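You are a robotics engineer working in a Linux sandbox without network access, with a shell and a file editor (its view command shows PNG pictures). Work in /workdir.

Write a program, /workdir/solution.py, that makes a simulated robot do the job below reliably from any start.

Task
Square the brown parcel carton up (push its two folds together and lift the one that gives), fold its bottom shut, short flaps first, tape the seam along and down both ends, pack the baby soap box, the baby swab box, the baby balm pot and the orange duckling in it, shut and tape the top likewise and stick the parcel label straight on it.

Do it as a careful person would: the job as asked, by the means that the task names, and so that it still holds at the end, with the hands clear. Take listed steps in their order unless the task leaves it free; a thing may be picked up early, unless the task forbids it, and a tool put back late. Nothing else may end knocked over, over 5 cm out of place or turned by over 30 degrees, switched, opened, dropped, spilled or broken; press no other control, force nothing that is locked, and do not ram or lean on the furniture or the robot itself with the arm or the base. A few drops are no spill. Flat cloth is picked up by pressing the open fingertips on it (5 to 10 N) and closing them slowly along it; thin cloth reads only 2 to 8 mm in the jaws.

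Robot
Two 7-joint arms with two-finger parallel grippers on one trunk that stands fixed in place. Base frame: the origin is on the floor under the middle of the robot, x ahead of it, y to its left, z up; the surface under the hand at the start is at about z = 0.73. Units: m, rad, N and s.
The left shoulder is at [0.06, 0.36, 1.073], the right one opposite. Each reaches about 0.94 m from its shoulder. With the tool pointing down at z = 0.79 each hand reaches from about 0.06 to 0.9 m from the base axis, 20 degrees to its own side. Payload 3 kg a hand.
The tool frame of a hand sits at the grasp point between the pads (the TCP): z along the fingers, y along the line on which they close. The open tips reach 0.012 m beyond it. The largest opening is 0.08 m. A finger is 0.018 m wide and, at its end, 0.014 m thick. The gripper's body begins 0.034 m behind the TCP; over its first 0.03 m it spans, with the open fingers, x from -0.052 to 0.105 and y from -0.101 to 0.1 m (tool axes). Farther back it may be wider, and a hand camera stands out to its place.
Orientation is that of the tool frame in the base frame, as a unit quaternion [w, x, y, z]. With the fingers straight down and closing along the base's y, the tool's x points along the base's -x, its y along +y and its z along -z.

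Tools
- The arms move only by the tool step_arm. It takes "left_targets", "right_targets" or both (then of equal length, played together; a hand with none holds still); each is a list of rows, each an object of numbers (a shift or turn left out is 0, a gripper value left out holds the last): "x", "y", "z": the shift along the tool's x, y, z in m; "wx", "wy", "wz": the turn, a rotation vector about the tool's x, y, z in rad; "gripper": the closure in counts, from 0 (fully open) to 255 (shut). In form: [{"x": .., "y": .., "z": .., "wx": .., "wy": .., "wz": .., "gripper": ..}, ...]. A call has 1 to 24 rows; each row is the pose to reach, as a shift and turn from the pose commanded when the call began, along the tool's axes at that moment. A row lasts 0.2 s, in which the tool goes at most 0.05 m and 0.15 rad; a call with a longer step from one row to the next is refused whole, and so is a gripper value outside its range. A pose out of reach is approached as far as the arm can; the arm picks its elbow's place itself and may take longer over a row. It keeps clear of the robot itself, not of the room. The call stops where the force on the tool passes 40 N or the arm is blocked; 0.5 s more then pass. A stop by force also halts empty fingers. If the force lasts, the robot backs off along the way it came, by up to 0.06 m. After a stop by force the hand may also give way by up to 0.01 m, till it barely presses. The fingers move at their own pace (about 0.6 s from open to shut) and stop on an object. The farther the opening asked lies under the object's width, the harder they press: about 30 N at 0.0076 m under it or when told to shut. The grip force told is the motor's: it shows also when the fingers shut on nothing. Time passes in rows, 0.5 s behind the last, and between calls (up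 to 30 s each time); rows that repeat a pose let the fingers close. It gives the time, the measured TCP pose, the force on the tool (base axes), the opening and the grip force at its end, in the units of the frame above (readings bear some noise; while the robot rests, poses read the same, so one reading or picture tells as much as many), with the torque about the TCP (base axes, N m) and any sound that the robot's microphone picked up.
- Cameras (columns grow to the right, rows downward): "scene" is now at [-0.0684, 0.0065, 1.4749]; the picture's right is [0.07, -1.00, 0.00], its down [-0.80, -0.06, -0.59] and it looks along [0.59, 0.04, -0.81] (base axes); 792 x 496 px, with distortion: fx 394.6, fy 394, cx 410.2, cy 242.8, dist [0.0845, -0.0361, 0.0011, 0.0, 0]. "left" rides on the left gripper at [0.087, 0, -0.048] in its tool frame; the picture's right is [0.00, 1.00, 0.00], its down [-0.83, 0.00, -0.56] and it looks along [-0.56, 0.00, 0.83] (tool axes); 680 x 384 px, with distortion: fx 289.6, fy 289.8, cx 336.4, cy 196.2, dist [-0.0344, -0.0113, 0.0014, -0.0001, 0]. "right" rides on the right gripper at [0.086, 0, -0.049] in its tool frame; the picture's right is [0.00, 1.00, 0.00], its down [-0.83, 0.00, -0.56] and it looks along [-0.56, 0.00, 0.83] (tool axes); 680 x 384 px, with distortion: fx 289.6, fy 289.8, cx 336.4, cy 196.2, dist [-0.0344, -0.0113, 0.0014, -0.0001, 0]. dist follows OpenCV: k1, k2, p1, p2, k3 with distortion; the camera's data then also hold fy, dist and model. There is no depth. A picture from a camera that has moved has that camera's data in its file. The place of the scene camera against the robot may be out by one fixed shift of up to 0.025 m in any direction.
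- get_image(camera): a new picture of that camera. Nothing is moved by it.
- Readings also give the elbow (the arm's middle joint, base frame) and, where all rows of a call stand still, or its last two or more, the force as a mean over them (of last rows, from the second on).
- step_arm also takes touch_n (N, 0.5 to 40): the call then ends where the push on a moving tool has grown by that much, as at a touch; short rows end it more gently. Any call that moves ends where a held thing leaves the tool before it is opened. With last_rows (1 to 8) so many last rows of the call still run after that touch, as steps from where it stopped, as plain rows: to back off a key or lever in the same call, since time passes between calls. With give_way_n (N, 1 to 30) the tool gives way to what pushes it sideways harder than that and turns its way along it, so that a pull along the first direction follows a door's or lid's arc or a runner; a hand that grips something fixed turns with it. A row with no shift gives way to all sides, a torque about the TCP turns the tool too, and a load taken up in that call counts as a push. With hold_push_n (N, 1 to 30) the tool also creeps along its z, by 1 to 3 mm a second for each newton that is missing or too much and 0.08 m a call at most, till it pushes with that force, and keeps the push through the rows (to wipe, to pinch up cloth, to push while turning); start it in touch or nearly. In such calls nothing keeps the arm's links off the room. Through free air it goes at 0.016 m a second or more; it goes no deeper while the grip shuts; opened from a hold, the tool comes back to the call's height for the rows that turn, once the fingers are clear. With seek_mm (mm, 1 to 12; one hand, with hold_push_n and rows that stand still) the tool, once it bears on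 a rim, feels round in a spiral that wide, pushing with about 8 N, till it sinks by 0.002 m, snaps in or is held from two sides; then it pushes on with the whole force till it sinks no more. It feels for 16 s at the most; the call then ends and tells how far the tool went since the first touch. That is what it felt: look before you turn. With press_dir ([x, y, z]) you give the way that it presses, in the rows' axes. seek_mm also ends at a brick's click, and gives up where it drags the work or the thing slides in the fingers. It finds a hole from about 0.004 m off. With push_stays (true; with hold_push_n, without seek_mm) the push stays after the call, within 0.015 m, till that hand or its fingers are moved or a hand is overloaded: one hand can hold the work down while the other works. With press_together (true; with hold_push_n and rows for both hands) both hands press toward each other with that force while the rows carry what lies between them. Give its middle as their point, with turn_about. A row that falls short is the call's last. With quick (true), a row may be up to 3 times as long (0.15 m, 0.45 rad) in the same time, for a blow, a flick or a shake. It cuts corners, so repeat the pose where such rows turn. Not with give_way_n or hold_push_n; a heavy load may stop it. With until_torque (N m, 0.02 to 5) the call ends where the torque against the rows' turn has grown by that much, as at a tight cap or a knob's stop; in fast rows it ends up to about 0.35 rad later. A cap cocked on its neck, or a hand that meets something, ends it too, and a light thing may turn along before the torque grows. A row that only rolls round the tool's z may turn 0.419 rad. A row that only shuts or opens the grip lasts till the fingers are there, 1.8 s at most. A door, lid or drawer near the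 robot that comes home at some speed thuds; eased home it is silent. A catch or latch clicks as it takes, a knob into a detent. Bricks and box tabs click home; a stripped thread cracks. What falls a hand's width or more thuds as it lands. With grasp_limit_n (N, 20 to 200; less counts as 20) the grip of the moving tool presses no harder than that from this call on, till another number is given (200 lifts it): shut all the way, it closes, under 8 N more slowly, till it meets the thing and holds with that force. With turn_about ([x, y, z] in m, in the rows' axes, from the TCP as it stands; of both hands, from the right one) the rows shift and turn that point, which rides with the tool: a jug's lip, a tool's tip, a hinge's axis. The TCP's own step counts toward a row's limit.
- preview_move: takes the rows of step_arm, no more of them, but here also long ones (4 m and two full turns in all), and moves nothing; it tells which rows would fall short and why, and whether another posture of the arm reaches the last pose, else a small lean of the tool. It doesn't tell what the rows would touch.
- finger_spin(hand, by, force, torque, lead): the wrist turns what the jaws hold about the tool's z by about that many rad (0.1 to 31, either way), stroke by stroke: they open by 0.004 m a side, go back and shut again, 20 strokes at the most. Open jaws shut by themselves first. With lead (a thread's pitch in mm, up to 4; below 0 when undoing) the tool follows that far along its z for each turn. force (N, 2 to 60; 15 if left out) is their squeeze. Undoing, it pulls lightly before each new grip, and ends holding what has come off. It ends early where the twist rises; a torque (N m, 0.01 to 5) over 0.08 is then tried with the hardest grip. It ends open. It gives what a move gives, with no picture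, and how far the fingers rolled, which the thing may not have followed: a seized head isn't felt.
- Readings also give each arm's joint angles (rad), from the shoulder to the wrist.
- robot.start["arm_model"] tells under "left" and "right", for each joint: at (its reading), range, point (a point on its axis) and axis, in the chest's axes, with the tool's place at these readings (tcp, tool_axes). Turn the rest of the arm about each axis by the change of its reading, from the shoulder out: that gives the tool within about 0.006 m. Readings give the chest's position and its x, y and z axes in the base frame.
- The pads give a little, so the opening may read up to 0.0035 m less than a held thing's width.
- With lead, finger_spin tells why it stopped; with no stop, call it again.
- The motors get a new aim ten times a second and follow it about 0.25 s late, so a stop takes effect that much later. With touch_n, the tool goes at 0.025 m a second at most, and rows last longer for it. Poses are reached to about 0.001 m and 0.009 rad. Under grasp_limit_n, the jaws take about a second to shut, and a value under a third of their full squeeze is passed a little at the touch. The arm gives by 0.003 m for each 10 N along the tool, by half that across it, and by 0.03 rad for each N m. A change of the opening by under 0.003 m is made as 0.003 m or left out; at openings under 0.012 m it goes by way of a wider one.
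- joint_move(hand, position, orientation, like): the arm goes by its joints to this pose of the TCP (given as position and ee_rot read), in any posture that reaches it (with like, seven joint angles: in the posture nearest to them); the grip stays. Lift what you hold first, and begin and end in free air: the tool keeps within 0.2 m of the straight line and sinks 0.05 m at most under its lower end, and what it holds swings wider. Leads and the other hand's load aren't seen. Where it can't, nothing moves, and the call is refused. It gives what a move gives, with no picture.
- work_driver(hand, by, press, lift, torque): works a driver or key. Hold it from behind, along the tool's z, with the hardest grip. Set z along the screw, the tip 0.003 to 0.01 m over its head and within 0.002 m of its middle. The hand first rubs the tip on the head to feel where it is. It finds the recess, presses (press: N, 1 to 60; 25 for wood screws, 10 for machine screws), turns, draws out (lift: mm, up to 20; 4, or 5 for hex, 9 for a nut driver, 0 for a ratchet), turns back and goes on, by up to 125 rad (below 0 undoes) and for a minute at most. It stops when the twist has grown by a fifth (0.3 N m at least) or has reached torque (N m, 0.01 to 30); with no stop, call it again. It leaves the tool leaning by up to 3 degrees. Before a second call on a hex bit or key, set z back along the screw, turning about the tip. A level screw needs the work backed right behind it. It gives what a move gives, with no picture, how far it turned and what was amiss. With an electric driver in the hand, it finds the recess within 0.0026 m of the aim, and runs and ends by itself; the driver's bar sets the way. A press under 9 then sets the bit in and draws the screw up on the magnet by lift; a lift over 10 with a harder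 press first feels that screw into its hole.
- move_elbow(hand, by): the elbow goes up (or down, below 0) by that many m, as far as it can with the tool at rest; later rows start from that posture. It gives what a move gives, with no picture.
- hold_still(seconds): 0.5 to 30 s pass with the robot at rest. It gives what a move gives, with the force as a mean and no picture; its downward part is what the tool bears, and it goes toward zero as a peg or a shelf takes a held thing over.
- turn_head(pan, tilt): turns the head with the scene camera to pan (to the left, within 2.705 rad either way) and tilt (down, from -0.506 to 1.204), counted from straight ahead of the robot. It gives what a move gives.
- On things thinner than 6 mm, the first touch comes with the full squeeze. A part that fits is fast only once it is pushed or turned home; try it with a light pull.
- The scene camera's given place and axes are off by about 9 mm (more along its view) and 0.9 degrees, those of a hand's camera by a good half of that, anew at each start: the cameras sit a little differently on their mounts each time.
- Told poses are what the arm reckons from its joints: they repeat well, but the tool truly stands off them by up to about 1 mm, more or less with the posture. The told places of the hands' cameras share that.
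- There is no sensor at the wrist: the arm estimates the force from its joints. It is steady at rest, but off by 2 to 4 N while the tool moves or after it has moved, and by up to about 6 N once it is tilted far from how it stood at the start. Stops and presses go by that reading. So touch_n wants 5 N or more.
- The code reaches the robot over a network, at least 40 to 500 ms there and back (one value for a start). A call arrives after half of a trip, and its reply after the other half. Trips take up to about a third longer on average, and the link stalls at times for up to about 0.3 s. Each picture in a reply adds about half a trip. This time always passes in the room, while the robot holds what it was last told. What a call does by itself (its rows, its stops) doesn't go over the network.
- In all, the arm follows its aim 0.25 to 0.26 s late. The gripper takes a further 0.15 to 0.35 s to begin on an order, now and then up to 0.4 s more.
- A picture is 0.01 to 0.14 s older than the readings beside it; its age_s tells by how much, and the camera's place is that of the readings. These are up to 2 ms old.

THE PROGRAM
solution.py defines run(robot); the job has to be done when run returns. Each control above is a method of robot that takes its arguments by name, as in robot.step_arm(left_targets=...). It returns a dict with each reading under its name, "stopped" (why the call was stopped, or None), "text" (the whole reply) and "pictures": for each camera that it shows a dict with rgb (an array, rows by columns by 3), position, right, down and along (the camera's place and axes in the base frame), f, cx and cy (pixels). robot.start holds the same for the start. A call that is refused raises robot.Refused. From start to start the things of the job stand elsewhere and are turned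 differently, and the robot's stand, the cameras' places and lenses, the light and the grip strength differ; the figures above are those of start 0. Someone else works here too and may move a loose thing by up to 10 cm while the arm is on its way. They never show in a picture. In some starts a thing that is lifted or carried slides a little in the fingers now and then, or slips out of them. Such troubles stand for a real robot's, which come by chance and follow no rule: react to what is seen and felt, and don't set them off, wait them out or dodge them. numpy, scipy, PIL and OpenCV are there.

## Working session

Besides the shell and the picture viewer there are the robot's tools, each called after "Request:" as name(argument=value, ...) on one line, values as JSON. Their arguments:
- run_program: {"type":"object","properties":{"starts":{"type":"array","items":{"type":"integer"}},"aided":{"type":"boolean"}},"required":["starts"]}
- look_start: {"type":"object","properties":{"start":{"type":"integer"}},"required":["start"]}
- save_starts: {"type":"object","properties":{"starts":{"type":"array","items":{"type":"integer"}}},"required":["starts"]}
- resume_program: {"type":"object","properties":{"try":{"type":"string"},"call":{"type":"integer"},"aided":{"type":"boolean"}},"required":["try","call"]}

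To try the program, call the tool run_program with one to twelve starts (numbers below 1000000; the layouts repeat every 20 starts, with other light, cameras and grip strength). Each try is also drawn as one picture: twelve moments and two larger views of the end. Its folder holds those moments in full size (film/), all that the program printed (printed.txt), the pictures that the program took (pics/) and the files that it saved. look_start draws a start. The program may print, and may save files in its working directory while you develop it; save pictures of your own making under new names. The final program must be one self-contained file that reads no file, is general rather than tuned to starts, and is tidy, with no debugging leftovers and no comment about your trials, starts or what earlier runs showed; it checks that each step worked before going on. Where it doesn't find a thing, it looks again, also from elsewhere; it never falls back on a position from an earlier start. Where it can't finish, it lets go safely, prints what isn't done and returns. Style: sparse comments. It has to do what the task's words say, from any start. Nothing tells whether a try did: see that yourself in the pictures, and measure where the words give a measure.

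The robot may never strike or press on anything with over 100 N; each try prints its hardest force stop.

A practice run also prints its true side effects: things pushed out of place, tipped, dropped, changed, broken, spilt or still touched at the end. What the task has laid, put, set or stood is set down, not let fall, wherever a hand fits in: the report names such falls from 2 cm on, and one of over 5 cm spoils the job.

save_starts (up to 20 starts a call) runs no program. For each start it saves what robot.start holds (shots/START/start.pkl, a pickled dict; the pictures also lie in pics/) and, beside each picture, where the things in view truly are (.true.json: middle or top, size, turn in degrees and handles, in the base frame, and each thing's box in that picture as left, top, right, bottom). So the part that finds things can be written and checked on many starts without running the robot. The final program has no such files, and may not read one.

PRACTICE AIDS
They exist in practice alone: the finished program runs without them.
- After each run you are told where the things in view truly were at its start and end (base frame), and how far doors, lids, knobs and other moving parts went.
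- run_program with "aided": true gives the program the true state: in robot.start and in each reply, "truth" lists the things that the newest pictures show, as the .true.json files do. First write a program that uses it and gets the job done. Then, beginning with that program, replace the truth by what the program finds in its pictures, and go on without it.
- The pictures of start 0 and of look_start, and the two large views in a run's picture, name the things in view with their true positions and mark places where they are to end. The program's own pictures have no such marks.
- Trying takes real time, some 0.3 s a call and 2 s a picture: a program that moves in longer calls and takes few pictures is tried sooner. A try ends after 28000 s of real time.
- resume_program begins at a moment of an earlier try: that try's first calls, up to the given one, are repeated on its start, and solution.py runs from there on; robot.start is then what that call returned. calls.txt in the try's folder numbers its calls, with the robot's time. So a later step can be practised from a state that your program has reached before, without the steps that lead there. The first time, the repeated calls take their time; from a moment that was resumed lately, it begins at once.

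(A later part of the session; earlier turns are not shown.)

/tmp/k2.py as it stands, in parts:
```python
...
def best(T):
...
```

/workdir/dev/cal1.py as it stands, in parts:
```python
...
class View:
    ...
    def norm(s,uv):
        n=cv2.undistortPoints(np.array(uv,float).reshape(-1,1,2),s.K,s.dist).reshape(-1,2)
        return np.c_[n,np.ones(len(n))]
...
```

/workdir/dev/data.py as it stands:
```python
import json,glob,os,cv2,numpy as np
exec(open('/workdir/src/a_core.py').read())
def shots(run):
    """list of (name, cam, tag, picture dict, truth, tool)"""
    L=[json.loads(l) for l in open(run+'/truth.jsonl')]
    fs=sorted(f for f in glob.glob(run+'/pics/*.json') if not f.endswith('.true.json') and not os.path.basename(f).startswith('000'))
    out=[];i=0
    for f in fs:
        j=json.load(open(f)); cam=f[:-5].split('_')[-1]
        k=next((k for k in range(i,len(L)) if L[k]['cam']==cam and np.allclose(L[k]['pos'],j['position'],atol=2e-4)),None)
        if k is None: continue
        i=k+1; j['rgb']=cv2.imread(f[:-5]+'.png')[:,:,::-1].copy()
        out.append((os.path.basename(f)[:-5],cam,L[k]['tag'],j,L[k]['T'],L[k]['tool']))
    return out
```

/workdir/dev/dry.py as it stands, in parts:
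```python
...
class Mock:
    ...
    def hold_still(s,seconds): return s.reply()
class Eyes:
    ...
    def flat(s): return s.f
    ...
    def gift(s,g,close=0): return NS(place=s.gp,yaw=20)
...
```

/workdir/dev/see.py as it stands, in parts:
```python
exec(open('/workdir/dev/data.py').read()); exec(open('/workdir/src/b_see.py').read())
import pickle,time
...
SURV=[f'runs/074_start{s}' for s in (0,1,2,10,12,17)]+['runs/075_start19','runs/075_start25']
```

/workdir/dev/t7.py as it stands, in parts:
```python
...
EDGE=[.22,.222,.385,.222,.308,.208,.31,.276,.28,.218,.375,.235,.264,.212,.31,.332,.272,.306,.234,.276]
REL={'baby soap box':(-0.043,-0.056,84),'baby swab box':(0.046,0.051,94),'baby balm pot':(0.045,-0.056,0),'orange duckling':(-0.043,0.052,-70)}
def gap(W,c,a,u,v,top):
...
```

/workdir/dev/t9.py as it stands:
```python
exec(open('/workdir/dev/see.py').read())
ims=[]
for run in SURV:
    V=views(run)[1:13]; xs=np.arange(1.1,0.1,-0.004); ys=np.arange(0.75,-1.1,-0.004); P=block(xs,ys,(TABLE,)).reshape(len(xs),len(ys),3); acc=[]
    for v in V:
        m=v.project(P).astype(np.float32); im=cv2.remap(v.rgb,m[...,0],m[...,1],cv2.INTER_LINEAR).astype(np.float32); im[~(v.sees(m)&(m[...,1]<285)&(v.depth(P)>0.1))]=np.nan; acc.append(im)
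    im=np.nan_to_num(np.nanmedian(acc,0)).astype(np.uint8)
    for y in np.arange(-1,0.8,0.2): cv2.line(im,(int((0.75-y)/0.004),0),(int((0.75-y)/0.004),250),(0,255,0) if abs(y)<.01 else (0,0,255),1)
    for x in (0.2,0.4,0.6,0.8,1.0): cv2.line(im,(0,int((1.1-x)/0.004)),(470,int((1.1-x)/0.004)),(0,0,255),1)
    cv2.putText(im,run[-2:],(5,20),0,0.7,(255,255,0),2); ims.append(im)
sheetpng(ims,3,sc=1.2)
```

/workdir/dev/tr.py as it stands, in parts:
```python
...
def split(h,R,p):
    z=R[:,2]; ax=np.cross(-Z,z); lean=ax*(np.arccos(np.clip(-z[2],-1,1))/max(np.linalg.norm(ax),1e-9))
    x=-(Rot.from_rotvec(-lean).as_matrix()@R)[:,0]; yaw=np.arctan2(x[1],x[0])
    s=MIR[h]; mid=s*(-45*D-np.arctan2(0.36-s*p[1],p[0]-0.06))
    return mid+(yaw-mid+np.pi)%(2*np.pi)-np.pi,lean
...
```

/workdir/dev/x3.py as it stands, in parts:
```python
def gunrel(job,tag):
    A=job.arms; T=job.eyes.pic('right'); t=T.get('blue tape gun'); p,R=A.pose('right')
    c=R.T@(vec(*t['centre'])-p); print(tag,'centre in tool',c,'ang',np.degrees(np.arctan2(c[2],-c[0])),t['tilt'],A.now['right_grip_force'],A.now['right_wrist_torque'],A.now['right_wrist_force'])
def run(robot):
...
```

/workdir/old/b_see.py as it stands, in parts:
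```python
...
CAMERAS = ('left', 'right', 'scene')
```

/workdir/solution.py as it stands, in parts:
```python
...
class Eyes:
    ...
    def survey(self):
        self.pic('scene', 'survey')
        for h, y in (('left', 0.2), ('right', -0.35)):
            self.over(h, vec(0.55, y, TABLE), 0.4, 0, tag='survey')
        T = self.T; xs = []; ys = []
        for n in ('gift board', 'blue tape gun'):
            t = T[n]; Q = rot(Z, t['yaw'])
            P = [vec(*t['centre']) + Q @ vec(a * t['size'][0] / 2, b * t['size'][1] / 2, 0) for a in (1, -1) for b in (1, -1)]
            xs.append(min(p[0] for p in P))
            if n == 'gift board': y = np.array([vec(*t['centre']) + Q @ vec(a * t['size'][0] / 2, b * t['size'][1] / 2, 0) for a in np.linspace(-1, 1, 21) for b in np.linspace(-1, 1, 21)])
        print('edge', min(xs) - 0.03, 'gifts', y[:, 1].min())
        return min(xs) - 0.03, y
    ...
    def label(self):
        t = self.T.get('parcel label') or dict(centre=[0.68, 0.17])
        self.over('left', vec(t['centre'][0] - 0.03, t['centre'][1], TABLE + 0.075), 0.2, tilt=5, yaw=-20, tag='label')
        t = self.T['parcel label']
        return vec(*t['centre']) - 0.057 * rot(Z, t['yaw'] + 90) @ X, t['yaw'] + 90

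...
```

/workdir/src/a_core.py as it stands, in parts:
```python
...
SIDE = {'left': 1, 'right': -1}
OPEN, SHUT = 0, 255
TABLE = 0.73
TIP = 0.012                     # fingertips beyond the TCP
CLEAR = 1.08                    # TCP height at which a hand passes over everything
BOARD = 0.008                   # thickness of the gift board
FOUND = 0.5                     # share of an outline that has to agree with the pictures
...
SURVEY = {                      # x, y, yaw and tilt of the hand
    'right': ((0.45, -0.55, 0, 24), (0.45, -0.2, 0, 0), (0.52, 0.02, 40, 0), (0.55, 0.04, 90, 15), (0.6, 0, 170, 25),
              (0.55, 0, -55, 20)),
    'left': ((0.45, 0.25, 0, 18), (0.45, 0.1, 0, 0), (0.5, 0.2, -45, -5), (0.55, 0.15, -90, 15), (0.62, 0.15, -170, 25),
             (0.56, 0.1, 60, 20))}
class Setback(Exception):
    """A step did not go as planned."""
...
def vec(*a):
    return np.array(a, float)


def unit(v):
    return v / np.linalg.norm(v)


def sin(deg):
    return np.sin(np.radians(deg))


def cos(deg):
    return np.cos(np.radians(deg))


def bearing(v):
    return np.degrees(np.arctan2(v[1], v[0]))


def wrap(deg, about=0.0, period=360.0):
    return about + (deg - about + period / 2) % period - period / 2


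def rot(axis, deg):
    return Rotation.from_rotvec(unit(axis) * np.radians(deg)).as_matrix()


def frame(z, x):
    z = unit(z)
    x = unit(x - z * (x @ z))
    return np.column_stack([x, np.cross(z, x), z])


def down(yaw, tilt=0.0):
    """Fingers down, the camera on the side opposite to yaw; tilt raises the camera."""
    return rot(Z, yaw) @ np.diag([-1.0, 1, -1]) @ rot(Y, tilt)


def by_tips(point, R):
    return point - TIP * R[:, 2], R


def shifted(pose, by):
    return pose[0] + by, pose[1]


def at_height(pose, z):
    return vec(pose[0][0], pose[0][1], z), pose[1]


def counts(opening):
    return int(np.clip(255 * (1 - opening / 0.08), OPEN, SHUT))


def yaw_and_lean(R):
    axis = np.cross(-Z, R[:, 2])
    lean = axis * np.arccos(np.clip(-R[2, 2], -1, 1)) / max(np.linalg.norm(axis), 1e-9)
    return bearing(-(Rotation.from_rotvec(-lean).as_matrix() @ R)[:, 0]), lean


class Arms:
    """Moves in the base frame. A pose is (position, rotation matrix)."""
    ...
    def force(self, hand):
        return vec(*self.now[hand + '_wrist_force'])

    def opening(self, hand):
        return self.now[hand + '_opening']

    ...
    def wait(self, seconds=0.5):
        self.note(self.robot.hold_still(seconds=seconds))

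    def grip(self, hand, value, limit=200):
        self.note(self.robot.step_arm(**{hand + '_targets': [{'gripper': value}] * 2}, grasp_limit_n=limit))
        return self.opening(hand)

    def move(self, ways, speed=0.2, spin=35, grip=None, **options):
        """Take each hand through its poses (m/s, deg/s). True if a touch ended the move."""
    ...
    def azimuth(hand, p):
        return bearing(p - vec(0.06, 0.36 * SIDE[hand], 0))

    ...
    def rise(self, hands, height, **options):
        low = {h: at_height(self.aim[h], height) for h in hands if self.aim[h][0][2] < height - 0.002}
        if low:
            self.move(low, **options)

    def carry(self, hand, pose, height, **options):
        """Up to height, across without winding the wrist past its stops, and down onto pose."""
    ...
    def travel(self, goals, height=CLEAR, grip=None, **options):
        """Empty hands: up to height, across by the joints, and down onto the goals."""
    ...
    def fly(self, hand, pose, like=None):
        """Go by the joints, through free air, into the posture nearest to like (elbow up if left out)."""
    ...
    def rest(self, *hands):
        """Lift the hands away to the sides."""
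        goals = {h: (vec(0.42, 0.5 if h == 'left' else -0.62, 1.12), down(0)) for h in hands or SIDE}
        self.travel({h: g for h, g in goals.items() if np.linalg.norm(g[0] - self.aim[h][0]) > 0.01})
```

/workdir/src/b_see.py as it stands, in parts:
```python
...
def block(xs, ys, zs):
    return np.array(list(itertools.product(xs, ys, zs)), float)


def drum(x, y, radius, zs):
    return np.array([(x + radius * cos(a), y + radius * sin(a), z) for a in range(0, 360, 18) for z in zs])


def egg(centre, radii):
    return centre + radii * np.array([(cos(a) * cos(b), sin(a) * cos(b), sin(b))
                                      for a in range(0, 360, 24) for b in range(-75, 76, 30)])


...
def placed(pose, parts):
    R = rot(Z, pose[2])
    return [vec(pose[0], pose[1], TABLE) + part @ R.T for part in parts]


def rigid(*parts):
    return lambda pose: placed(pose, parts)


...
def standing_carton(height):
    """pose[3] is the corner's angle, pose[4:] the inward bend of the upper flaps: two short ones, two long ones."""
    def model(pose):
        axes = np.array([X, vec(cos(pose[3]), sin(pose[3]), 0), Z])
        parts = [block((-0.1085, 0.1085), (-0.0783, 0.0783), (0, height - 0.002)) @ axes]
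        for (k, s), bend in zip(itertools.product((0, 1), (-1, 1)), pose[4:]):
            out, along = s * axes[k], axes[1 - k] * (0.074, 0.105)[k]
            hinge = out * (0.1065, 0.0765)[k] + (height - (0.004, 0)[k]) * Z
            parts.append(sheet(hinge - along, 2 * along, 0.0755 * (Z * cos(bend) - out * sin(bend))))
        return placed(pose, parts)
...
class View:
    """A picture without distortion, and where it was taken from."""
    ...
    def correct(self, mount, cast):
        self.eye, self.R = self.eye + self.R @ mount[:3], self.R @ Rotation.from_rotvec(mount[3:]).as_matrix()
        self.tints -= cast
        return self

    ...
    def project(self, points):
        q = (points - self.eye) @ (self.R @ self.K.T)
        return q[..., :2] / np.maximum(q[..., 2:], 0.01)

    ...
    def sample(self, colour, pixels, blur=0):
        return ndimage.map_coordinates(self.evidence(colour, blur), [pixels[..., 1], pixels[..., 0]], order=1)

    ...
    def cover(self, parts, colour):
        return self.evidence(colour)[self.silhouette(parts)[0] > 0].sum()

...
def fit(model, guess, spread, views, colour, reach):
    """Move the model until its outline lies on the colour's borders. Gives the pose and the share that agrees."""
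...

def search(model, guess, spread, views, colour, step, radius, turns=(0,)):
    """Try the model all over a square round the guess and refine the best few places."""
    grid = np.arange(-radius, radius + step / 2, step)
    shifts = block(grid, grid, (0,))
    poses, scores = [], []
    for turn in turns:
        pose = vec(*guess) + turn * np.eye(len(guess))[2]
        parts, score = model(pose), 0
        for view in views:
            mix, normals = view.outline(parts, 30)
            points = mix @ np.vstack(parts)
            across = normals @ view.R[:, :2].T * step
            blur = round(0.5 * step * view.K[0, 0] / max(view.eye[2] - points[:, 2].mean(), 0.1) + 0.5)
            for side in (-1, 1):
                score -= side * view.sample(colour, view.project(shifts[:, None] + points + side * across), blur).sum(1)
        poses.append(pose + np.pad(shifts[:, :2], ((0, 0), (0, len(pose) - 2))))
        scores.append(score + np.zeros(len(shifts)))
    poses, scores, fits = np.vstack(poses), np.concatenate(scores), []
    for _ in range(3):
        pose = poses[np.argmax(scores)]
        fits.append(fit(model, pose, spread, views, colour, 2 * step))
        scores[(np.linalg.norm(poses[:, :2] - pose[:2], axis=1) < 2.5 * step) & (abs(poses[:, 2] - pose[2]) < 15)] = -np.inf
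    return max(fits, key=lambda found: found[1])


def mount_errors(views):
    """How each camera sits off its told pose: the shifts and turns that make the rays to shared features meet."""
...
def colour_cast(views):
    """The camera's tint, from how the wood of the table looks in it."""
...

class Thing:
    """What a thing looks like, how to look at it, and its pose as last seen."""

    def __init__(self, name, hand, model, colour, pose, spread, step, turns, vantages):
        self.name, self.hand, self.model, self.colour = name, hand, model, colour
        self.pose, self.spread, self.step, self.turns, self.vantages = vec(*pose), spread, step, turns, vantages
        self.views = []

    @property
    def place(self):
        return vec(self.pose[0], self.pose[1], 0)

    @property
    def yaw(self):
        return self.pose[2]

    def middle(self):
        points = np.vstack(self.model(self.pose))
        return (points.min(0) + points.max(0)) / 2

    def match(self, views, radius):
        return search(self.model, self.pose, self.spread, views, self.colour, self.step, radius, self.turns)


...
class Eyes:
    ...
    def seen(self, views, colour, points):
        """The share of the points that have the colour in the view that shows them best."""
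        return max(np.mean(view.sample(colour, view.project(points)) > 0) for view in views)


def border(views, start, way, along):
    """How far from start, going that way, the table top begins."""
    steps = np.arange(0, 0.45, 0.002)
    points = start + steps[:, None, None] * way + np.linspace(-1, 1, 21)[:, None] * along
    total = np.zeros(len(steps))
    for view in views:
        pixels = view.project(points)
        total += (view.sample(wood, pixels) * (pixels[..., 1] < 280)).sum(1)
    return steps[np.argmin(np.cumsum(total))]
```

```bash
cd /workdir; python3 - <<'E'
s=open('src/b_see.py').read()
head=s[:s.index('class Thing:')]
head=head.replace('''def search(model, guess, spread, views, colour, step, radius, turns=(0,)):''','''def search(model, guess, spread, views, colour, step, radius, yaws):''')
head=head.replace('''    for turn in turns:
        pose = vec(*guess) + turn * np.eye(len(guess))[2]
''','''    for yaw in (guess[2], *yaws):
        pose = vec(*guess[:2], yaw, *guess[3:])
''')
tail='''def border(views, start, way, along):
    """How far from start, going that way, the table top begins."""
    steps = np.arange(0, 0.45, 0.002)
    points = start + steps[:, None, None] * way + np.linspace(-1, 1, 21)[:, None] * along
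    total = np.zeros(len(steps))
    for view in views:
        pixels = view.project(points)
        total += (view.sample(wood, pixels) * (pixels[..., 1] < 280)).sum(1)
    return steps[np.argmin(np.cumsum(total))]


class Thing:
    """What a thing looks like, how to look at it (yaw, offset, height), and its pose as last seen."""

    def __init__(self, name, hand, model, colour, pose, spread, step, yaws, vantages):
        self.name, self.hand, self.model, self.colour = name, hand, model, colour
        self.pose, self.spread, self.step, self.yaws, self.vantages = vec(*pose), vec(*spread), step, yaws, vantages
        self.views, self.seen_at = [], None

    @property
    def place(self):
        return vec(self.pose[0], self.pose[1], 0)

    @property
    def yaw(self):
        return self.pose[2]

    def middle(self):
        points = np.vstack(self.model(self.pose))
        return (points.min(0) + points.max(0)) / 2

    def column(self):
        points = np.vstack(self.model(vec(0, 0, 0, *self.pose[3:])))
        return self.place, self.yaw, *abs(points[:, :2]).max(0), points[:, 2].max()

    def match(self, views, radius):
        return search(self.model, self.pose, self.spread, views, self.colour, self.step, radius, self.yaws)

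    def shows(self, colour, points):
        """The share of the points that have the colour, in the last view that shows them best."""
        return max(np.mean(view.sample(colour, view.project(points)) > 0) for view in self.views)


class Gift(Thing):
    """pose[3] is the height of its foot over the table."""

    def __init__(self, name, parts, colour, yaws, **packing):
        super().__init__(name, 'left', lambda pose: [part + pose[3] * Z for part in placed(pose, parts)], colour,
                         (0.5, 0.15, 0, BOARD), (0.02, 0.02, 30, 0.003), 0.008, yaws, [(-45, 0.02, 0.3)])
        self.height = np.vstack(parts)[:, 2].max()
        self.__dict__.update(packing)


class Flat(Thing):
    """The carton as it lies on its side."""

    def __init__(self):
        super().__init__('carton', 'right', lying_carton, card, (0.36, -0.17, 0, 2), (0.03, 0.03, 10, 2), 0.02,
                         range(-60, 61, 10), [(90, 0.17, 0.36), (-30, 0.1, 0.38)])

    def match(self, views, radius):
        pose, _ = super().match(views, radius)
        return max((fit(self.model, (*pose[:3], angle), self.spread, views, card, 0.03) for angle in (2, 10, 18, 26, 34, 42)),
                   key=lambda found: found[1])


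class Box(Thing):
    """The squared carton, standing with its upper hinges at the given height."""

    def __init__(self, height):
        self.height = height
        super().__init__('carton', 'right', standing_carton(height), card, (0, 0, 0, 90, 0, 0, 0, 0),
                         (0.03, 0.03, 10, 3, 8, 8, 8, 8), 0.015, range(0, 180, 15),
                         [(yaw, 0.21, 0.27 + height / 2) for yaw in (135, -45)])

    @property
    def rim(self):
        return self.place + (TABLE + self.height) * Z

    @property
    def shorts(self):
        return self.pose[4:6]

    @property
    def longs(self):
        return self.pose[6:]

    def toward(self, way):
        """Its long and its short axis, each pointing that way."""
        return [axis if axis @ way >= 0 else -axis for axis in rot(Z, self.yaw).T[:2]]

    def bend(self, side):
        """The inward bend of the flap on that side."""
        return self.pose[4 + np.argmax(np.outer((side @ rot(Z, self.yaw))[:2], (-1, 1)))]

    def holds(self, point):
        return np.all(abs((point - self.place) @ rot(Z, self.yaw))[:2] < (0.105, 0.075))

    def match(self, views, radius):
        pose, share = super().match(views, radius)
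        if abs(wrap(pose[2] - self.yaw)) > 90:
            pose = vec(*pose[:2], pose[2] + 180, *pose[[3, 5, 4, 7, 6]])
        for k in range(4, 8):
            tries = [np.r_[pose[:k], bend, pose[k + 1:]] for bend in (pose[k], *range(-70, 91, 10))]
            pose = max(tries, key=lambda p: sum(v.cover(self.model(p), card) for v in views) - 8 * abs(p[k] - pose[k]))
        return fit(self.model, pose, self.spread, views, card, 0.012)


class Eyes:
    """Finds things by fitting their shapes to the pictures of the hands' cameras."""

    def __init__(self, arms):
        self.arms = arms
        self.errors = {}
        self.doubted = vec(0, 0, 0)

    def snap(self, camera):
        view = View(camera, self.arms.robot.get_image(camera=camera)['pictures'][camera])
        return view.correct(*self.errors[camera]) if self.errors else view

    def look(self, hand, point, yaw, offset, height):
        """Take a picture of the point from that far back along yaw and that high."""
        R = down(yaw, 28 - np.degrees(np.arctan2(offset, height)))
        tcp = point - offset * rot(Z, yaw) @ X + height * Z - R @ vec(0.087, 0, -0.048)
        wrist = (tcp - 0.2 * R[:, 2] - vec(0.06, 0.36 * SIDE[hand], 0)) * (1, 1, 0)
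        tcp += np.clip(np.linalg.norm(wrist), 0.3, 0.63) * unit(wrist) - wrist
        self.arms.rest('left' if hand == 'right' else 'right')
        self.arms.travel({hand: (tcp, R)}, grip=OPEN if self.arms.opening(hand) < 0.07 else None)
        return self.snap(hand)

    def survey(self):
        """Look over the table from all sides, and learn the cameras' errors from it."""
        self.errors = {}
        self.arms.rest()
        views = [self.snap('scene')]
        for hand, stops in SURVEY.items():
            for x, y, yaw, tilt in stops:
                self.arms.travel({hand: (vec(x, y, CLEAR), down(yaw, tilt))})
                views.append(self.snap(hand))
            self.arms.rest(hand)
        mounts = mount_errors(views)
        self.errors = {c: (mounts[c], colour_cast([v for v in views if v.camera == c])) for c in CAMERAS}
        return [view.correct(*self.errors[view.camera]) for view in views][1:]

    def find(self, *forms):
        """Look for a thing where it was, then farther around. Gives the one of its forms that fits best."""
        first = forms[0]
        if first.seen_at == self.arms.now['time_s']:
            return first
        for wide in (False, False, True, False, False):
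            aim = first.middle()
            vantages = [(yaw * SIDE[first.hand], 0.05, 1.2 - aim[2]) for yaw in (0, -90)] if wide else first.vantages
            views = [self.look(first.hand, aim, *vantage) for vantage in vantages]
            pose, share, thing = max(((*form.match(views, 0.32 if wide else 0.12), form) for form in forms), key=lambda m: m[1])
            if share > FOUND:
                thing.pose, thing.views, first = pose, views, thing
                if not wide and np.linalg.norm((thing.middle() - aim)[:2]) < 0.05:
                    thing.seen_at = self.arms.now['time_s']
                    return thing
        raise Setback('the %s is not to be found' % first.name)

    def confirm(self, thing, *cameras):
        """A last look from where the hands are now: the thing must still be in its place."""
        views = [self.snap(camera) for camera in cameras]
        _, here = fit(thing.model, thing.pose, 0.1 * thing.spread, views, thing.colour, 0.008)
        pose, there = Thing.match(thing, views, 0.12)
        moved = there > here + 0.1 and np.linalg.norm(pose[:2] - thing.pose[:2]) > 0.012
        if moved and np.linalg.norm(thing.place - self.doubted) > 0.005:
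            self.doubted = thing.place
            raise Setback('the %s has been moved' % thing.name)
'''
open('src/b_see.py','w').write(head+tail)
E
cat > dev/t10.py <<'E'
exec(open('/workdir/dev/see.py').read())
EDGE=[.22,.222,.385,.222,.308,.208,.31,.276,.28,.218,.375,.235,.264,.212,.31,.332,.272,.306,.234,.276]
for run in SURV:
    V=views(run)[1:13]; s=int(run.split('start')[1])
    print(run,EDGE[s%20],0.1+border(V,vec(0.1,-0.15,TABLE),X,0.35*Y), -1.1+border(V,vec(0.55,-1.1,TABLE),Y,0.12*X))
E
python3 dev/t10.py; python3 dev/t9.py
```

```text
runs/074_start0 0.22 0.23600000000000002 -0.772
runs/074_start1 0.222 0.23600000000000002 -0.9720000000000001
runs/074_start2 0.385 0.386 -0.9680000000000001
runs/074_start10 0.375 0.386 -0.9700000000000001
runs/074_start12 0.264 0.28600000000000003 -0.8660000000000001
runs/074_start17 0.306 0.336 -0.77
runs/075_start19 0.276 0.28600000000000003 -0.8700000000000001
runs/075_start25 0.208 0.23600000000000002 -0.8700000000000001/workdir/dev/t9.py:7: RuntimeWarning: All-NaN slice encountered
  im=np.nan_to_num(np.nanmedian(acc,0)).astype(np.uint8)
```

View /tmp/m.png

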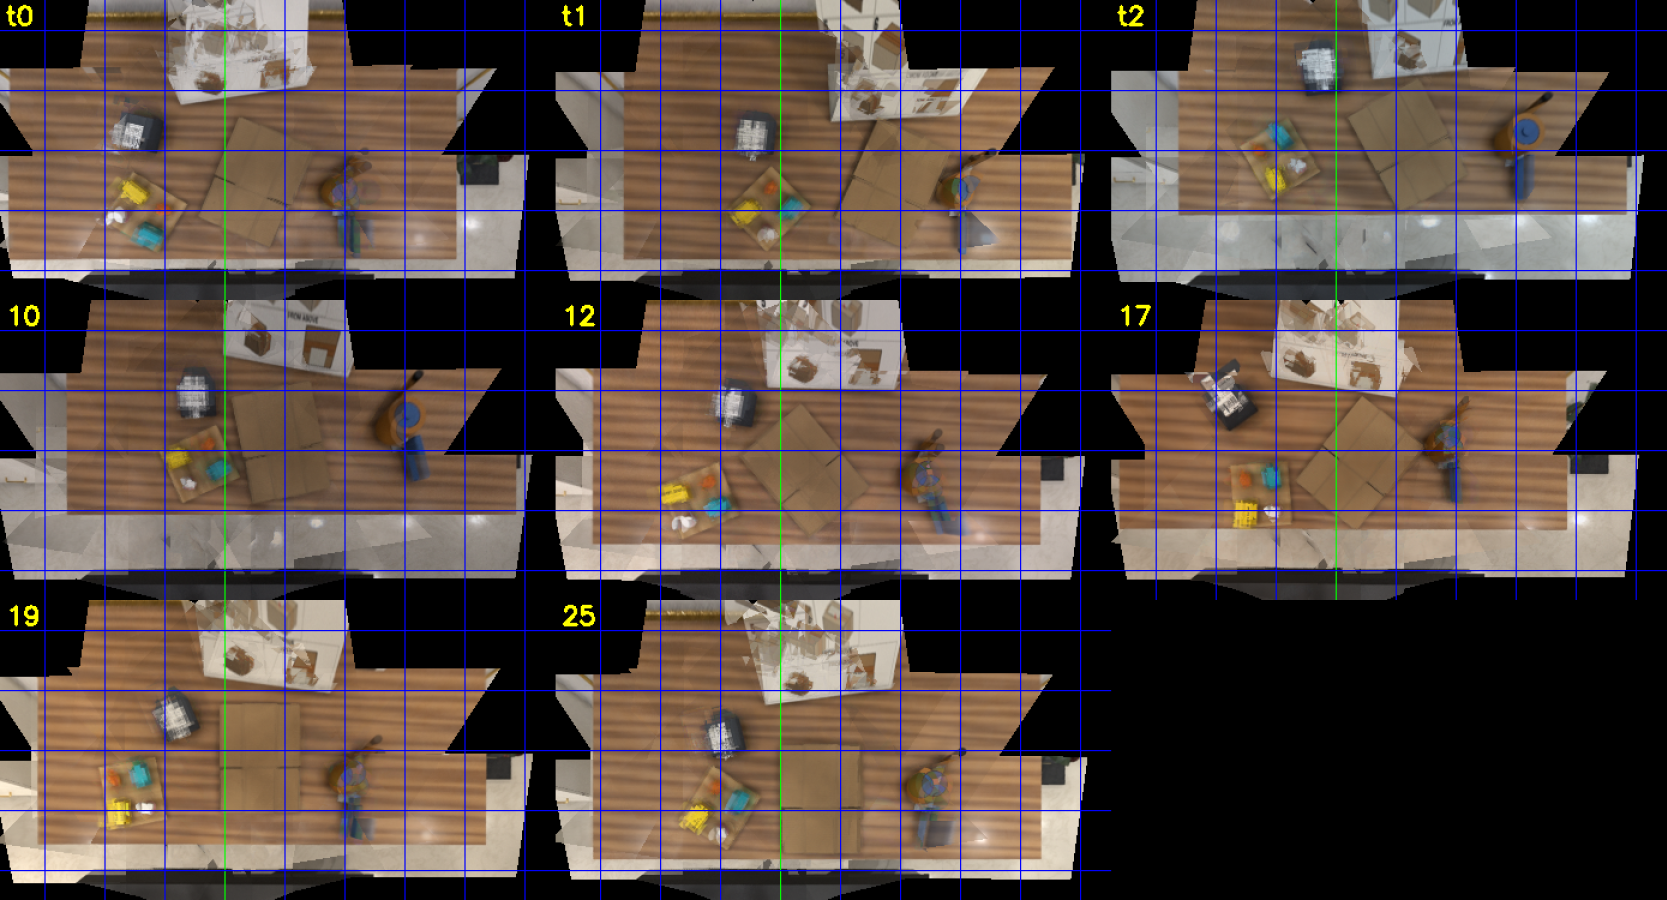

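```bash
cd /workdir; cat > src/c_job.py <<'E'


def together(*steps):
    return {h: [step[h] for step in steps] for h in steps[0]}


def gun_grasp(roller, R):
    """The gun's x runs from the handle to the roller. The hand all but rests on the handle, so that the gun cannot sag."""
    return roller + R @ vec(-0.181, 0.033, 0), R @ down(0, -18)


def clamp(point, axis, half, pitch, roll=0.0):
    """Open fingertips on two opposite walls."""
    poses = {}
    for h, s in SIDE.items():
        n = s * rot(Z, axis) @ X
        up = rot(s * n, roll) @ Z
        R = frame(-n * cos(pitch) - up * sin(pitch), n * sin(pitch) - up * cos(pitch))
        poses[h] = point + n * (half + TIP * cos(pitch) + 0.009 * abs(sin(pitch))), R
    return poses


def hand_shape(pose, opening):
    fingers = [block((-0.009, 0.009), (-opening / 2 - thick, opening / 2 + thick), (z,))
               for thick, z in ((0.014, TIP), (0.02, -0.01), (0.026, -0.034))]
    body = block((-0.018, 0.018), np.linspace(-0.1, 0.1, 11), (-0.036, -0.06, -0.1, -0.15))
    rest = block((-0.052, 0.07, 0.1), (-0.016, 0.016), (-0.052, -0.085)), drum(0, 0, 0.044, (-0.12, -0.18, -0.25))
    return pose[0] + np.vstack([*fingers, body, *rest]) @ pose[1].T


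def clearance(points, columns):
    """How far the points stay off upright blocks, each given by place, yaw, half length, half width and top."""
    gaps = [1.0]
    for place, yaw, length, width, top in columns:
        beyond = np.c_[abs((points - place) @ rot(Z, yaw))[:, :2] - (length, width), points[:, 2] - top]
        gaps.append((np.linalg.norm(np.maximum(beyond, 0), axis=1) + np.minimum(beyond.max(1), 0)).min())
    return min(gaps)


def open_carton(place, yaw):
    return [(place, yaw, 0.16, 0.075, TABLE + 0.165), (place, yaw, 0.105, 0.126, TABLE + 0.17)]


def make_gifts():
    """Packed in two stacks. turns: how the hand may stand to a gift; base: the height that it is set down on."""
    duckling = (egg(vec(-0.0005, 0, 0.012), vec(0.026, 0.0196, 0.0145)), egg(vec(0.0125, 0, 0.034), 0.012),
                egg(vec(0.027, 0, 0.033), 0.004), egg(vec(-0.027, 0, 0.023), 0.005))
    return (Gift('baby soap box', [block((-0.04, 0.04), (-0.026, 0.026), (0, 0.032))], yellow, range(0, 180, 30),
                 width=0.052, turns=(0, -10, 10), depth=0.002, inset=0.004, tilt=28, side=-1, across=0.028, base=0.004),
            Gift('baby swab box', [block((-0.037, 0.037), (-0.024, 0.024), (0, 0.042))], teal, range(0, 180, 30),
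                 width=0.074, turns=(90,), depth=0.002, inset=0.008, tilt=30, side=1, across=0.044, base=0.008),
            Gift('baby balm pot', [drum(0, 0, 0.0255, (0, 0.04))], pale, (),
                 width=0.051, turns=range(0, 180, 15), depth=0.004, inset=0, tilt=24, side=-1, across=0.026, base=0.036),
            Gift('orange duckling', duckling, orange, range(0, 360, 45),
                 width=0.04, turns=(0, -15, 15, -30, 30), depth=0.023, inset=0.002, tilt=28, side=1, across=0.04, base=0.05))


class Job:
    """Each stage looks, and either finds its part done (True) or makes the next move toward that."""

    def __init__(self, robot):
        self.arms = Arms(robot)
        self.eyes = Eyes(self.arms)
        self.move, self.travel, self.find = self.arms.move, self.arms.travel, self.eyes.find
        self.flat, self.inverted, self.upright = Flat(), Box(0.1865), Box(0.1135)
        self.carton, self.gifts = self.flat, make_gifts()
        self.gun = Thing('tape gun', 'right', rigid(block((-0.293, -0.164), (0.0235, 0.0425), (0.0145, 0.0435)),
                                                    drum(-0.105, 0.06, 0.0357, (0.056, 0.0561))),
                         blue, (0.65, -0.55, 0), (0.03, 0.03, 10), 0.012, range(-180, 180, 10), [(0, 0.02, 0.3)])
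        self.label = Thing('parcel label', 'left', rigid(block((-0.057, 0.057), (-0.038, 0.038), (0.075, 0.0751))),
                           white, (0.65, 0.2, 0), (0.02, 0.02, 30), 0.01, range(-80, 81, 20), [(-20, 0.08, 0.25)])
        self.armed = False

    def stages(self):
        closing = (('fold the %s shut', self.shut), ('tape the %s', self.seal))
        return [('look over the table', self.plan),
                ('lay the tape gun aside', lambda: self.lay_gun(self.gun_park)),
                ('square the carton up', self.square),
                *[(words % 'bottom', stage) for words, stage in closing],
                ('turn the carton over', self.turn_over),
                ('open the top', self.open_up),
                *[('pack the ' + gift.name, lambda gift=gift: self.pack(gift)) for gift in self.gifts],
                *[(words % 'top', stage) for words, stage in closing],
                ('stick the label on', self.stick),
                ('put the tape gun back', lambda: self.lay_gun(self.gun_home))]

    def let_go(self):
        """Set down whatever is held and lift the hands away."""
        self.arms.wait()
        if self.armed and self.arms.opening('right') > 0.015:
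            self.arms.rise(['right'], 0.98, speed=0.08)
            self.put_gun(self.gun_park)
        self.armed = False
        for hand in SIDE:
            if self.arms.now[hand + '_grip_force'] > 5 and self.arms.opening(hand) > 0.002:
                self.move({hand: at_height(self.arms.aim[hand], TABLE + TIP)}, speed=0.025, touch_n=6)
                self.arms.grip(hand, counts(self.arms.opening(hand) + 0.014))
        self.arms.rise(SIDE, CLEAR, speed=0.1)
        self.arms.rest()

    def plan(self):
        """Find the things, and choose where to work: in reach of both arms, clear of the table's edge and the gifts."""
        views = self.eyes.survey()
        for thing in (self.flat, self.gun, self.label, *self.gifts):
            nearby = thing in self.gifts[1:]
            if nearby:
                thing.pose[:2] = self.gifts[0].pose[:2]
            pose, share = thing.match([v for v in views if v.camera == thing.hand], 0.2 if nearby else 0.3)
            if share > FOUND:
                thing.pose = pose
            else:
                self.find(thing)
        self.edge = 0.1 + border(views, vec(0.1, -0.15, TABLE), X, 0.35 * Y)
        end = -1.1 + border(views, vec(0.55, -1.1, TABLE), Y, 0.12 * X)
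        middle, size, yaw = cv2.minAreaRect(np.float32([gift.pose[:2] for gift in self.gifts]))
        self.board = vec(*middle, 0), yaw, size[0] / 2 + 0.052, size[1] / 2 + 0.052, TABLE + BOARD

        def first_clear(places):
            return next((p for p in places if clearance(p[None], [self.board]) > 0.15), places[-1])

        self.spot = first_clear([vec(max(0.46, self.edge + 0.105), y, 0) for y in np.arange(-0.16, -0.32, -0.005)])
        self.tape_spot = first_clear([vec(0.06, -0.36, 0) + 0.447 * rot(Z, a) @ X for a in range(25, 5, -1)])
        self.flip_spot = vec(max(0.48, self.edge + 0.11), self.spot[1], 0)
        while clearance(self.flip_spot + block((-0.1, 0, 0.1), (0.1,), (0,)), [self.board]) < 0.1 and self.flip_spot[1] > -0.32:
            self.flip_spot[1] -= 0.01
        self.gun_home = self.gun.pose.copy()
        self.gun_park = vec(max(0.6, self.edge + 0.32), max(min(self.spot[1] - 0.5, self.gun_home[1]), end + 0.06), 0)
        return True

    # The tape gun

    def lay_gun(self, pose):
        gun = self.find(self.gun)
        if np.linalg.norm(gun.pose[:2] - pose[:2]) < 0.015 and abs(wrap(gun.yaw - pose[2])) < 6:
            self.arms.rest()
            return True
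        self.take_gun()
        self.put_gun(pose)

    def take_gun(self):
        gun = self.find(self.gun)
        grasp = gun_grasp(gun.place + (TABLE + 0.029) * Z, rot(Z, gun.yaw))
        self.travel({'right': shifted(grasp, 0.06 * Z)}, grip=70)
        self.eyes.confirm(gun, 'right', 'scene')
        self.move({'right': grasp}, speed=0.06)
        if abs(self.arms.grip('right', SHUT) - 0.022) > 0.004:
            raise Setback('the gun is not in the hand')
        self.armed = True
        self.move({'right': shifted(grasp, 0.1 * Z)}, speed=0.08)

    def put_gun(self, pose):
        grasp = gun_grasp(vec(pose[0], pose[1], TABLE + 0.029), rot(Z, pose[2]))
        self.move({'right': shifted(grasp, 0.08 * Z)}, speed=0.12, spin=25)
        self.move({'right': shifted(grasp, 0.002 * Z)}, speed=0.05)
        self.arms.grip('right', 70)
        self.gun.pose, self.armed = pose.copy(), False
        self.move({'right': shifted(grasp, 0.15 * Z)})

    # Squaring up

    def square(self):
        self.carton = self.find(self.carton)
        if self.carton is self.inverted:
            return True
        fold = vec(max(0.28, self.edge - 0.01), self.spot[1], 0)
        if self.flat.pose[3] > 12:
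            self.square_up(self.flat)
        elif abs(self.flat.yaw) > 4 or np.linalg.norm(self.flat.place - fold) > 0.015:
            self.fetch(self.flat, fold)
        else:
            self.break_open(self.flat)

    def fetch(self, flat, fold):
        """Slide the flat carton in front of the hands, fingertips on both rows of flaps."""
        start, end = flat.place + 0.2 * rot(Z, flat.yaw) @ X, fold + 0.2 * X

        def touch(point, yaw, lift=0.0):
            return {h: by_tips(point + rot(Z, yaw) @ vec(0, 0.105 * s, TABLE + 0.0045 + lift), down(yaw - 90 * s, -4))
                    for h, s in SIDE.items()}

        self.travel(touch(start, flat.yaw, 0.03), grip=60)
        self.eyes.confirm(flat, *CAMERAS)
        self.move(touch(start, flat.yaw), speed=0.03)
        aside = vec(start[0], end[1], 0) * 0.3 + end * 0.7
        self.move(together(touch(aside, flat.yaw * 0.6), touch(end, 0)), speed=0.05, spin=15)
        flat.pose[:3] = fold
        self.move(touch(end, 0, 0.1))

    def break_open(self, flat):
        """Push the two folds together and lift the far one."""
        u = rot(Z, flat.yaw) @ X

        def pinch(angle, gap, lift=0.0):
            lean, overlap = np.interp(angle, (15, 50), (5, 12)), np.interp(angle, (10, 40), (0, 0.012))
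            near = flat.place - (0.009 + gap) * u + (TABLE + 0.0008 + 0.009 * sin(lean) + lift) * Z
            far = flat.place + (0.219 + 0.15 * cos(angle) + gap) * u
            far += (TABLE + 0.0008 + 0.15 * (sin(angle) - sin(2)) - overlap + lift) * Z
            return {'left': by_tips(near, down(flat.yaw, -lean)), 'right': by_tips(far, down(flat.yaw))}

        aside = dict(pinch(20, 0.025, 0.1), left=shifted(pinch(20, 0.025, 0.1)['left'], 0.2 * Y))
        self.travel(aside, grip=SHUT)
        self.move(pinch(2, 0.015, 0.03))
        self.eyes.confirm(flat, *CAMERAS)
        self.move(together(pinch(2, 0.015), pinch(2, 0.002)), speed=0.05)
        self.move(together(pinch(2, -0.011), pinch(7, -0.012), pinch(12, -0.011)), speed=0.015)
        self.move(together(pinch(20, -0.008), pinch(30, -0.004), *[pinch(a, -0.003) for a in (40, 50, 60)]), speed=0.04)
        self.move(together(pinch(50, 0), pinch(40, 0), pinch(30, 0), pinch(20, 0.005), pinch(20, 0.02),
                           pinch(20, 0.025, 0.1)), speed=0.06)
        self.move(aside)
        flat.pose[3] = 20

    def square_up(self, flat):
        """Lift the carton by a bottom flap and bend it well past square against the left hand."""
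        u, n = rot(Z, flat.yaw).T[:2]
        R = rot(u, 45) @ down(flat.yaw + 180)
        edge = flat.place + (0.15 * cos(flat.pose[3]) + 0.05) * u - 0.1305 * n
        under = edge + 0.021 * n + (TABLE + 0.018) * Z - 0.04 * R[:, 1] - TIP * R[:, 2]
        self.travel({'right': (under - 0.06 * n + 0.03 * Z, R)}, grip=OPEN)
        self.eyes.confirm(flat, 'right', 'scene')
        self.move({'right': [(under - 0.05 * n, R), (under, R)]}, speed=0.08)
        self.move({'right': (under - 0.014 * n + 0.02 * Z, R)}, speed=0.025, grip=128)
        self.move({'right': (under - 0.028 * n + 0.05 * Z, R)}, speed=0.025, grip=SHUT)
        self.check_pinch('right')
        self.move({'right': (under - 0.028 * n + 0.25 * Z, R)}, speed=0.1)
        crease = self.spot + vec(0.02, 0.105, TABLE + 0.328)

        def held(angle):
            return crease + 0.05 * rot(Z, -angle) @ X, down(180 - angle)

        post = crease + vec(-0.12, 0.0175, -0.068), down(-90, -45)
        self.travel({'left': shifted(post, 0.1 * Y)}, grip=SHUT)
        self.move({'right': held(15)}, speed=0.1, spin=20)
        self.check_pinch('right')
        self.move({'left': post}, speed=0.06)
        self.move({'right': [held(a) for a in range(20, 141, 10)]}, spin=25)
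        self.arms.wait(8)
        self.move({'right': [held(a) for a in range(130, 79, -10)]}, spin=25)
        self.move({'left': shifted(post, vec(0, 0.15, 0.05))})
        self.check_pinch('right')
        stand = self.spot + vec(0.076, 0.055, TABLE + 0.243), down(90)
        self.move({'right': [at_height(stand, crease[2]), shifted(stand, 0.02 * Z)]}, speed=0.1)
        self.move({'right': shifted(stand, 0.001 * Z)}, speed=0.02)
        self.arms.grip('right', 100)
        self.move({'right': at_height(stand, CLEAR)})
        self.carton, self.inverted.pose = self.inverted, vec(*self.spot[:2], 90, 90, 0, 0, 0, 0)

    def check_pinch(self, hand):
        if not 0.002 < self.arms.opening(hand) < 0.007:
            raise Setback('the flap is not in the fingers')

    # Flaps

    def shut(self):
        box = self.find(self.carton)
        if min(box.shorts) < 45:
            self.fold_shorts(box)
        elif min(box.longs) < 30:
            self.fold_longs(box)
        else:
            return True

    def fold_shorts(self, box):
        """Crease both short flaps inward at once, so that the pushes cancel."""

        def push(angle, up=0.0, out=0.0):
            poses = {}
            for h, s in SIDE.items():
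                e = s * box.toward(Y)[0]
                R = frame(-Z * cos(22) - e * sin(22), box.toward(-X)[1])
                touch = box.rim + e * (0.1065 - 0.048 * sin(angle) + 0.002 * cos(angle) + out)
                touch += Z * (-0.004 + 0.048 * cos(angle) + 0.002 * sin(angle) + up)
                poses[h] = by_tips(touch + 0.052 * R[:, 1] * np.sign(R[:, 1] @ e), R)
            return poses

        out = 0.012 + 0.07 * sin(max(0, -min(box.shorts)))
        self.travel(push(0, 0.03, out + 0.01), grip=OPEN)
        self.eyes.confirm(box, *CAMERAS)
        self.move(push(0, 0, out), speed=0.1)
        self.move(together(*[push(a) for a in (0, 15, 30, 45, 60, 75, 90, 100, 106)]), speed=0.04)
        self.arms.wait(2)
        self.move(together(push(90), push(60), push(40, 0.01), push(0, 0.09, 0.08)), speed=0.1)
        box.shorts[:] = 63

    def fold_longs(self, box):
        """The right hand keeps the short flaps down while the left rolls one long flap in and pushes the other."""
        u, n = box.toward(-Y)[0], box.toward(X)[1]
        near, far = box.bend(-n), box.bend(n)

        def hold(z, across=-0.006, tilt=12):
            return by_tips(box.rim + across * n + z * Z, down(bearing(n), tilt))

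        def roll(angle, back=0.0):
            radial = n * sin(angle) + Z * cos(angle)
            return (box.rim - 0.0765 * n - (0.096 + back) * u + 0.058 * radial,
                    frame(u * cos(8) - radial * sin(8), radial))

        def push(angle, out=0.0, back=0.0):
            tips = box.rim + n * (0.076 - 0.06 * sin(angle) + (0.016 + out) * cos(angle)) - (0.085 + back) * u
            tips += Z * (0.06 * cos(angle) + (0.006 + out) * sin(angle))
            return by_tips(tips, frame(u * cos(20) - Z * sin(20), Z))

        self.arms.rise(['left'], CLEAR)
        self.arms.fly('left', at_height(roll(near, 0.1), CLEAR), (-0.3, 0.5, 0.9, 2.3, 1.6, 0.9, 0.4))
        self.travel({'right': hold(0.09)}, grip=OPEN)
        self.eyes.confirm(box, *CAMERAS)
        self.move({'right': hold(-0.006)}, speed=0.05)
        self.move({'left': [roll(near, 0.1), roll(near, 0.03)]}, grip=150)
        self.move({'left': roll(near)}, speed=0.05)
        self.arms.grip('left', SHUT)
        self.check_pinch('left')
        self.move({'left': [roll(a) for a in np.linspace(near, 50, 10)[1:]]}, spin=17)
        self.move({'right': [hold(0.04, 0.008), hold(0.09, 0.015)]}, speed=0.1)
        self.move({'left': [roll(a) for a in (55, 60, 65, 70)]}, spin=17)
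        self.move({'right': [hold(0.06, -0.036, 0), hold(0.018, -0.036, 0)]}, speed=0.07)
        self.arms.grip('left', 225)
        self.move({'left': roll(70, 0.04)}, speed=0.05)
        self.move({'right': hold(-0.005, -0.033, 0)}, speed=0.025)
        self.move({'left': [roll(70, 0.06), push(far, 0.015, 0.06), push(far, 0.012)]}, grip=SHUT)
        self.move({'left': [push(a) for a in np.linspace(far, 90, 12)]}, speed=0.04)
        self.move({'right': hold(0.1, -0.05, 0), 'left': push(40, 0.015)}, speed=0.08)
        self.move({'left': [push(40, 0.015, 0.08), shifted(push(40, 0.015, 0.12), 0.12 * Z)]})
        box.pose[4:] = 87, 87, 48, 48

    def open_up(self):
        """Bend the flaps outward, so that a hand fits in, and set the carton across the robot."""
        box = self.find(self.upright)
        spot = self.pack_spot()
        if max(box.longs) > -25 and abs(wrap(box.yaw, 0, 180)) < 45:
            self.spread(box, ends=False)
        elif abs(wrap(box.yaw + 90, 0, 180)) > 6 or np.linalg.norm(box.place - spot) > 0.02:
            self.lead(box, spot)
        elif max(box.shorts) > -25:
            self.spread(box, ends=True)
        else:
            return True

    def spread(self, box, ends):
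        half, hinge = (0.1065, box.rim - 0.004 * Z) if ends else (0.0765, box.rim)

        def push(angle, up=0.0, inward=0.0):
            poses = {}
            for h, s in SIDE.items():
                n = s * box.toward(Y)[0 if ends else 1]
                R = frame(-n * sin(30) - Z * cos(30), n)
                off = 0.002 + inward
                touch = hinge + n * (half + 0.058 * sin(angle) - off * cos(angle))
                poses[h] = by_tips(touch + Z * (0.058 * cos(angle) + off * sin(angle) + up) - 0.009 * R[:, 0], R)
            return poses

        self.travel(push(0, 0.05, 0.016), grip=SHUT)
        self.eyes.confirm(box, *CAMERAS)
        self.move(together(push(0, 0, 0.016), push(10, 0, 0.006), *[push(a) for a in (25, 40, 55, 70, 82)]), speed=0.05)
        self.arms.wait(2)
        self.move(together(push(55), push(35, 0, 0.005), push(20, 0.08)), speed=0.1)
        (box.shorts if ends else box.longs)[:] = -42

    # Turning the carton

    def lead(self, box, spot):
        """Lead the open carton by a short flap till it lies across the robot."""
        yaw0 = wrap(box.yaw, -45, 180)
        bend = box.bend(rot(Z, yaw0) @ X)

        def pinch(f, back=0.0):
            Q = rot(Z, yaw0 + (-90 - yaw0) * f)
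            flap = Q @ rot(Y, -bend)
            hinge = box.rim + (spot - box.place) * f + Q @ vec(0.1065, 0, -0.004)
            return hinge + (0.056 + back) * flap @ Z, flap @ down(90)

        self.travel({'right': pinch(0, 0.04)}, grip=110)
        self.eyes.confirm(box, 'right', 'scene')
        self.move({'right': pinch(0)}, speed=0.08)
        self.arms.grip('right', SHUT)
        self.check_pinch('right')
        self.move({'right': [pinch(f, 0.001) for f in np.linspace(0, 1, 10)]}, speed=0.05, spin=20)
        self.arms.grip('right', 110)
        self.move({'right': pinch(1, 0.08)})
        box.pose[:3] = *spot[:2], box.yaw - 90 - yaw0

    def bring(self, box, yaw, spot, squeeze):
        """True if the shut carton stands there; else one move toward that."""
        way = spot - box.place
        u, n = box.toward(way)
        if abs(wrap(box.yaw - yaw, 0, 180)) > 4 or way @ n > 0.012:
            self.turn(box, yaw, spot, squeeze)
        elif way @ u > 0.01:
            self.nudge(box, u, way @ u)
        else:
            return True

    def turn(self, box, yaw, spot, squeeze):
        """Slide and turn the carton between the hands, held by its long walls."""
        axis0, axis1 = wrap(box.yaw + 90, 130, 180), wrap(yaw + 90, 130, 180)

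        def hands(f, gap, lift=0.0):
            return clamp(box.rim + (spot - box.place) * f + (lift - 0.022) * Z, axis0 + (axis1 - axis0) * f, 0.0785 + gap, 72)

        self.travel(hands(0, 0.025, 0.04), grip=OPEN)
        self.eyes.confirm(box, *CAMERAS)
        self.move(hands(0, 0.012), speed=0.1)
        self.move(hands(0, -squeeze), speed=0.025)
        self.move(together(*[hands(f, -squeeze) for f in np.linspace(0.1, 1, 10)]), speed=0.05, spin=18)
        self.move(together(hands(1, 0.02), hands(1, 0.03, 0.08)), speed=0.1)
        box.pose[:3] = *spot[:2], box.yaw + axis1 - axis0

    def nudge(self, box, u, way):
        """Push the carton along its length."""
        hand = 'left' if u[0] > 0 else 'right'

        def push(x, lift=0.0):
            return clamp(box.rim + x * u + (lift - 0.022) * Z, bearing(-SIDE[hand] * u), 0.109, 80)[hand]

        self.arms.rest('right' if hand == 'left' else 'left')
        self.travel({hand: push(-0.02, 0.04)}, grip=OPEN)
        self.eyes.confirm(box, hand, 'scene')
        self.move({hand: [push(-0.012), push(way)]}, speed=0.04)
        self.move({hand: [push(way - 0.015), push(way - 0.02, 0.08)]}, speed=0.1)
        box.pose[:2] += way * u[:2]

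    def turn_over(self):
        box = self.find(self.carton)
        if box is self.upright:
            return True
        if self.bring(box, 0, self.flip_spot, 0.004):
            self.flip(box)

    def flip(self, box):
        """Clamp the long walls and roll the carton over onto its taped bottom."""
        start, axis = box.place + (TABLE + 0.102) * Z, wrap(box.yaw + 90, 90, 180)
        air, end = self.flip_spot + (TABLE + 0.19) * Z, self.flip_spot + (TABLE + 0.0875) * Z
        squeeze = 0.0785 - 0.0065
        above = clamp(box.place + 1.06 * Z, axis, 0.14, 12)
        self.arms.rise(SIDE, 1.06)
        self.arms.fly('left', above['left'], (0.3, 0.2, 0.2, 2.4, 2.1, 1.3, -2.9))
        self.arms.fly('right', above['right'], (-0.3, 0.1, 0, 2.5, 1.2, 1.6, -2.9))
        self.move(clamp(start + 0.08 * Z, axis, 0.11, 12), grip=OPEN)
        self.eyes.confirm(box, *CAMERAS)
        self.move(clamp(start, axis, 0.092, 12))
        self.move(clamp(start, axis, squeeze, 12), speed=0.015)
        self.move(together(clamp(start + 0.03 * Z, axis, squeeze, 12), clamp(air, 90, squeeze, 12)), speed=0.07)
        self.move(together(*[clamp(air, 90, squeeze, 12 - 24 * a / 180, a) for a in range(15, 181, 15)]), spin=28)
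        self.move(clamp(end + 0.015 * Z, 90, squeeze, -12, 180), speed=0.08)
        self.move(clamp(end, 90, squeeze, -12, 180), speed=0.015)
        self.move(together(clamp(end + 0.002 * Z, 90, 0.1, -12, 180), clamp(end + 0.12 * Z, 90, 0.13, -12, 180),
                           clamp(end + 0.28 * Z, 90, 0.2, -12, 180)), speed=0.12)
        self.carton, self.upright.pose = self.upright, vec(*self.flip_spot[:2], 0, 90, 0, 0, 0, 0)
        self.arms.rest()

    # Tape

    def seal(self):
        box = self.find(self.carton)
        seam = box.rim + block(np.linspace(-0.1, 0.1, 21), (-0.008, 0.008), (0.002,)) @ rot(Z, box.yaw).T
        if min(box.longs) > 75 and box.shows(tape_brown, seam) > 0.7:
            return True
        if self.bring(box, self.arms.azimuth('right', self.tape_spot) + 9, self.tape_spot, 0.002):
            self.take_gun()
            self.tape(box)
            self.put_gun(self.gun_park)

    def tape(self, box):
        """Up the far end, along the seam and down the near end, the left hand holding the flaps."""
        u = box.toward(X)[0]
        n, top = np.cross(Z, u), box.rim + 0.002 * Z

        def hold(z):
            return by_tips(top - 0.085 * u + z * Z, down(bearing(u)))

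        def side_hold(z):
            return by_tips(top + 0.062 * n + (z + 0.005) * Z, frame(-n * sin(30) - Z * cos(30), n))

        def gun(x, z, lean, aside=0.0):
            handle = Z * cos(lean) - u * sin(lean)
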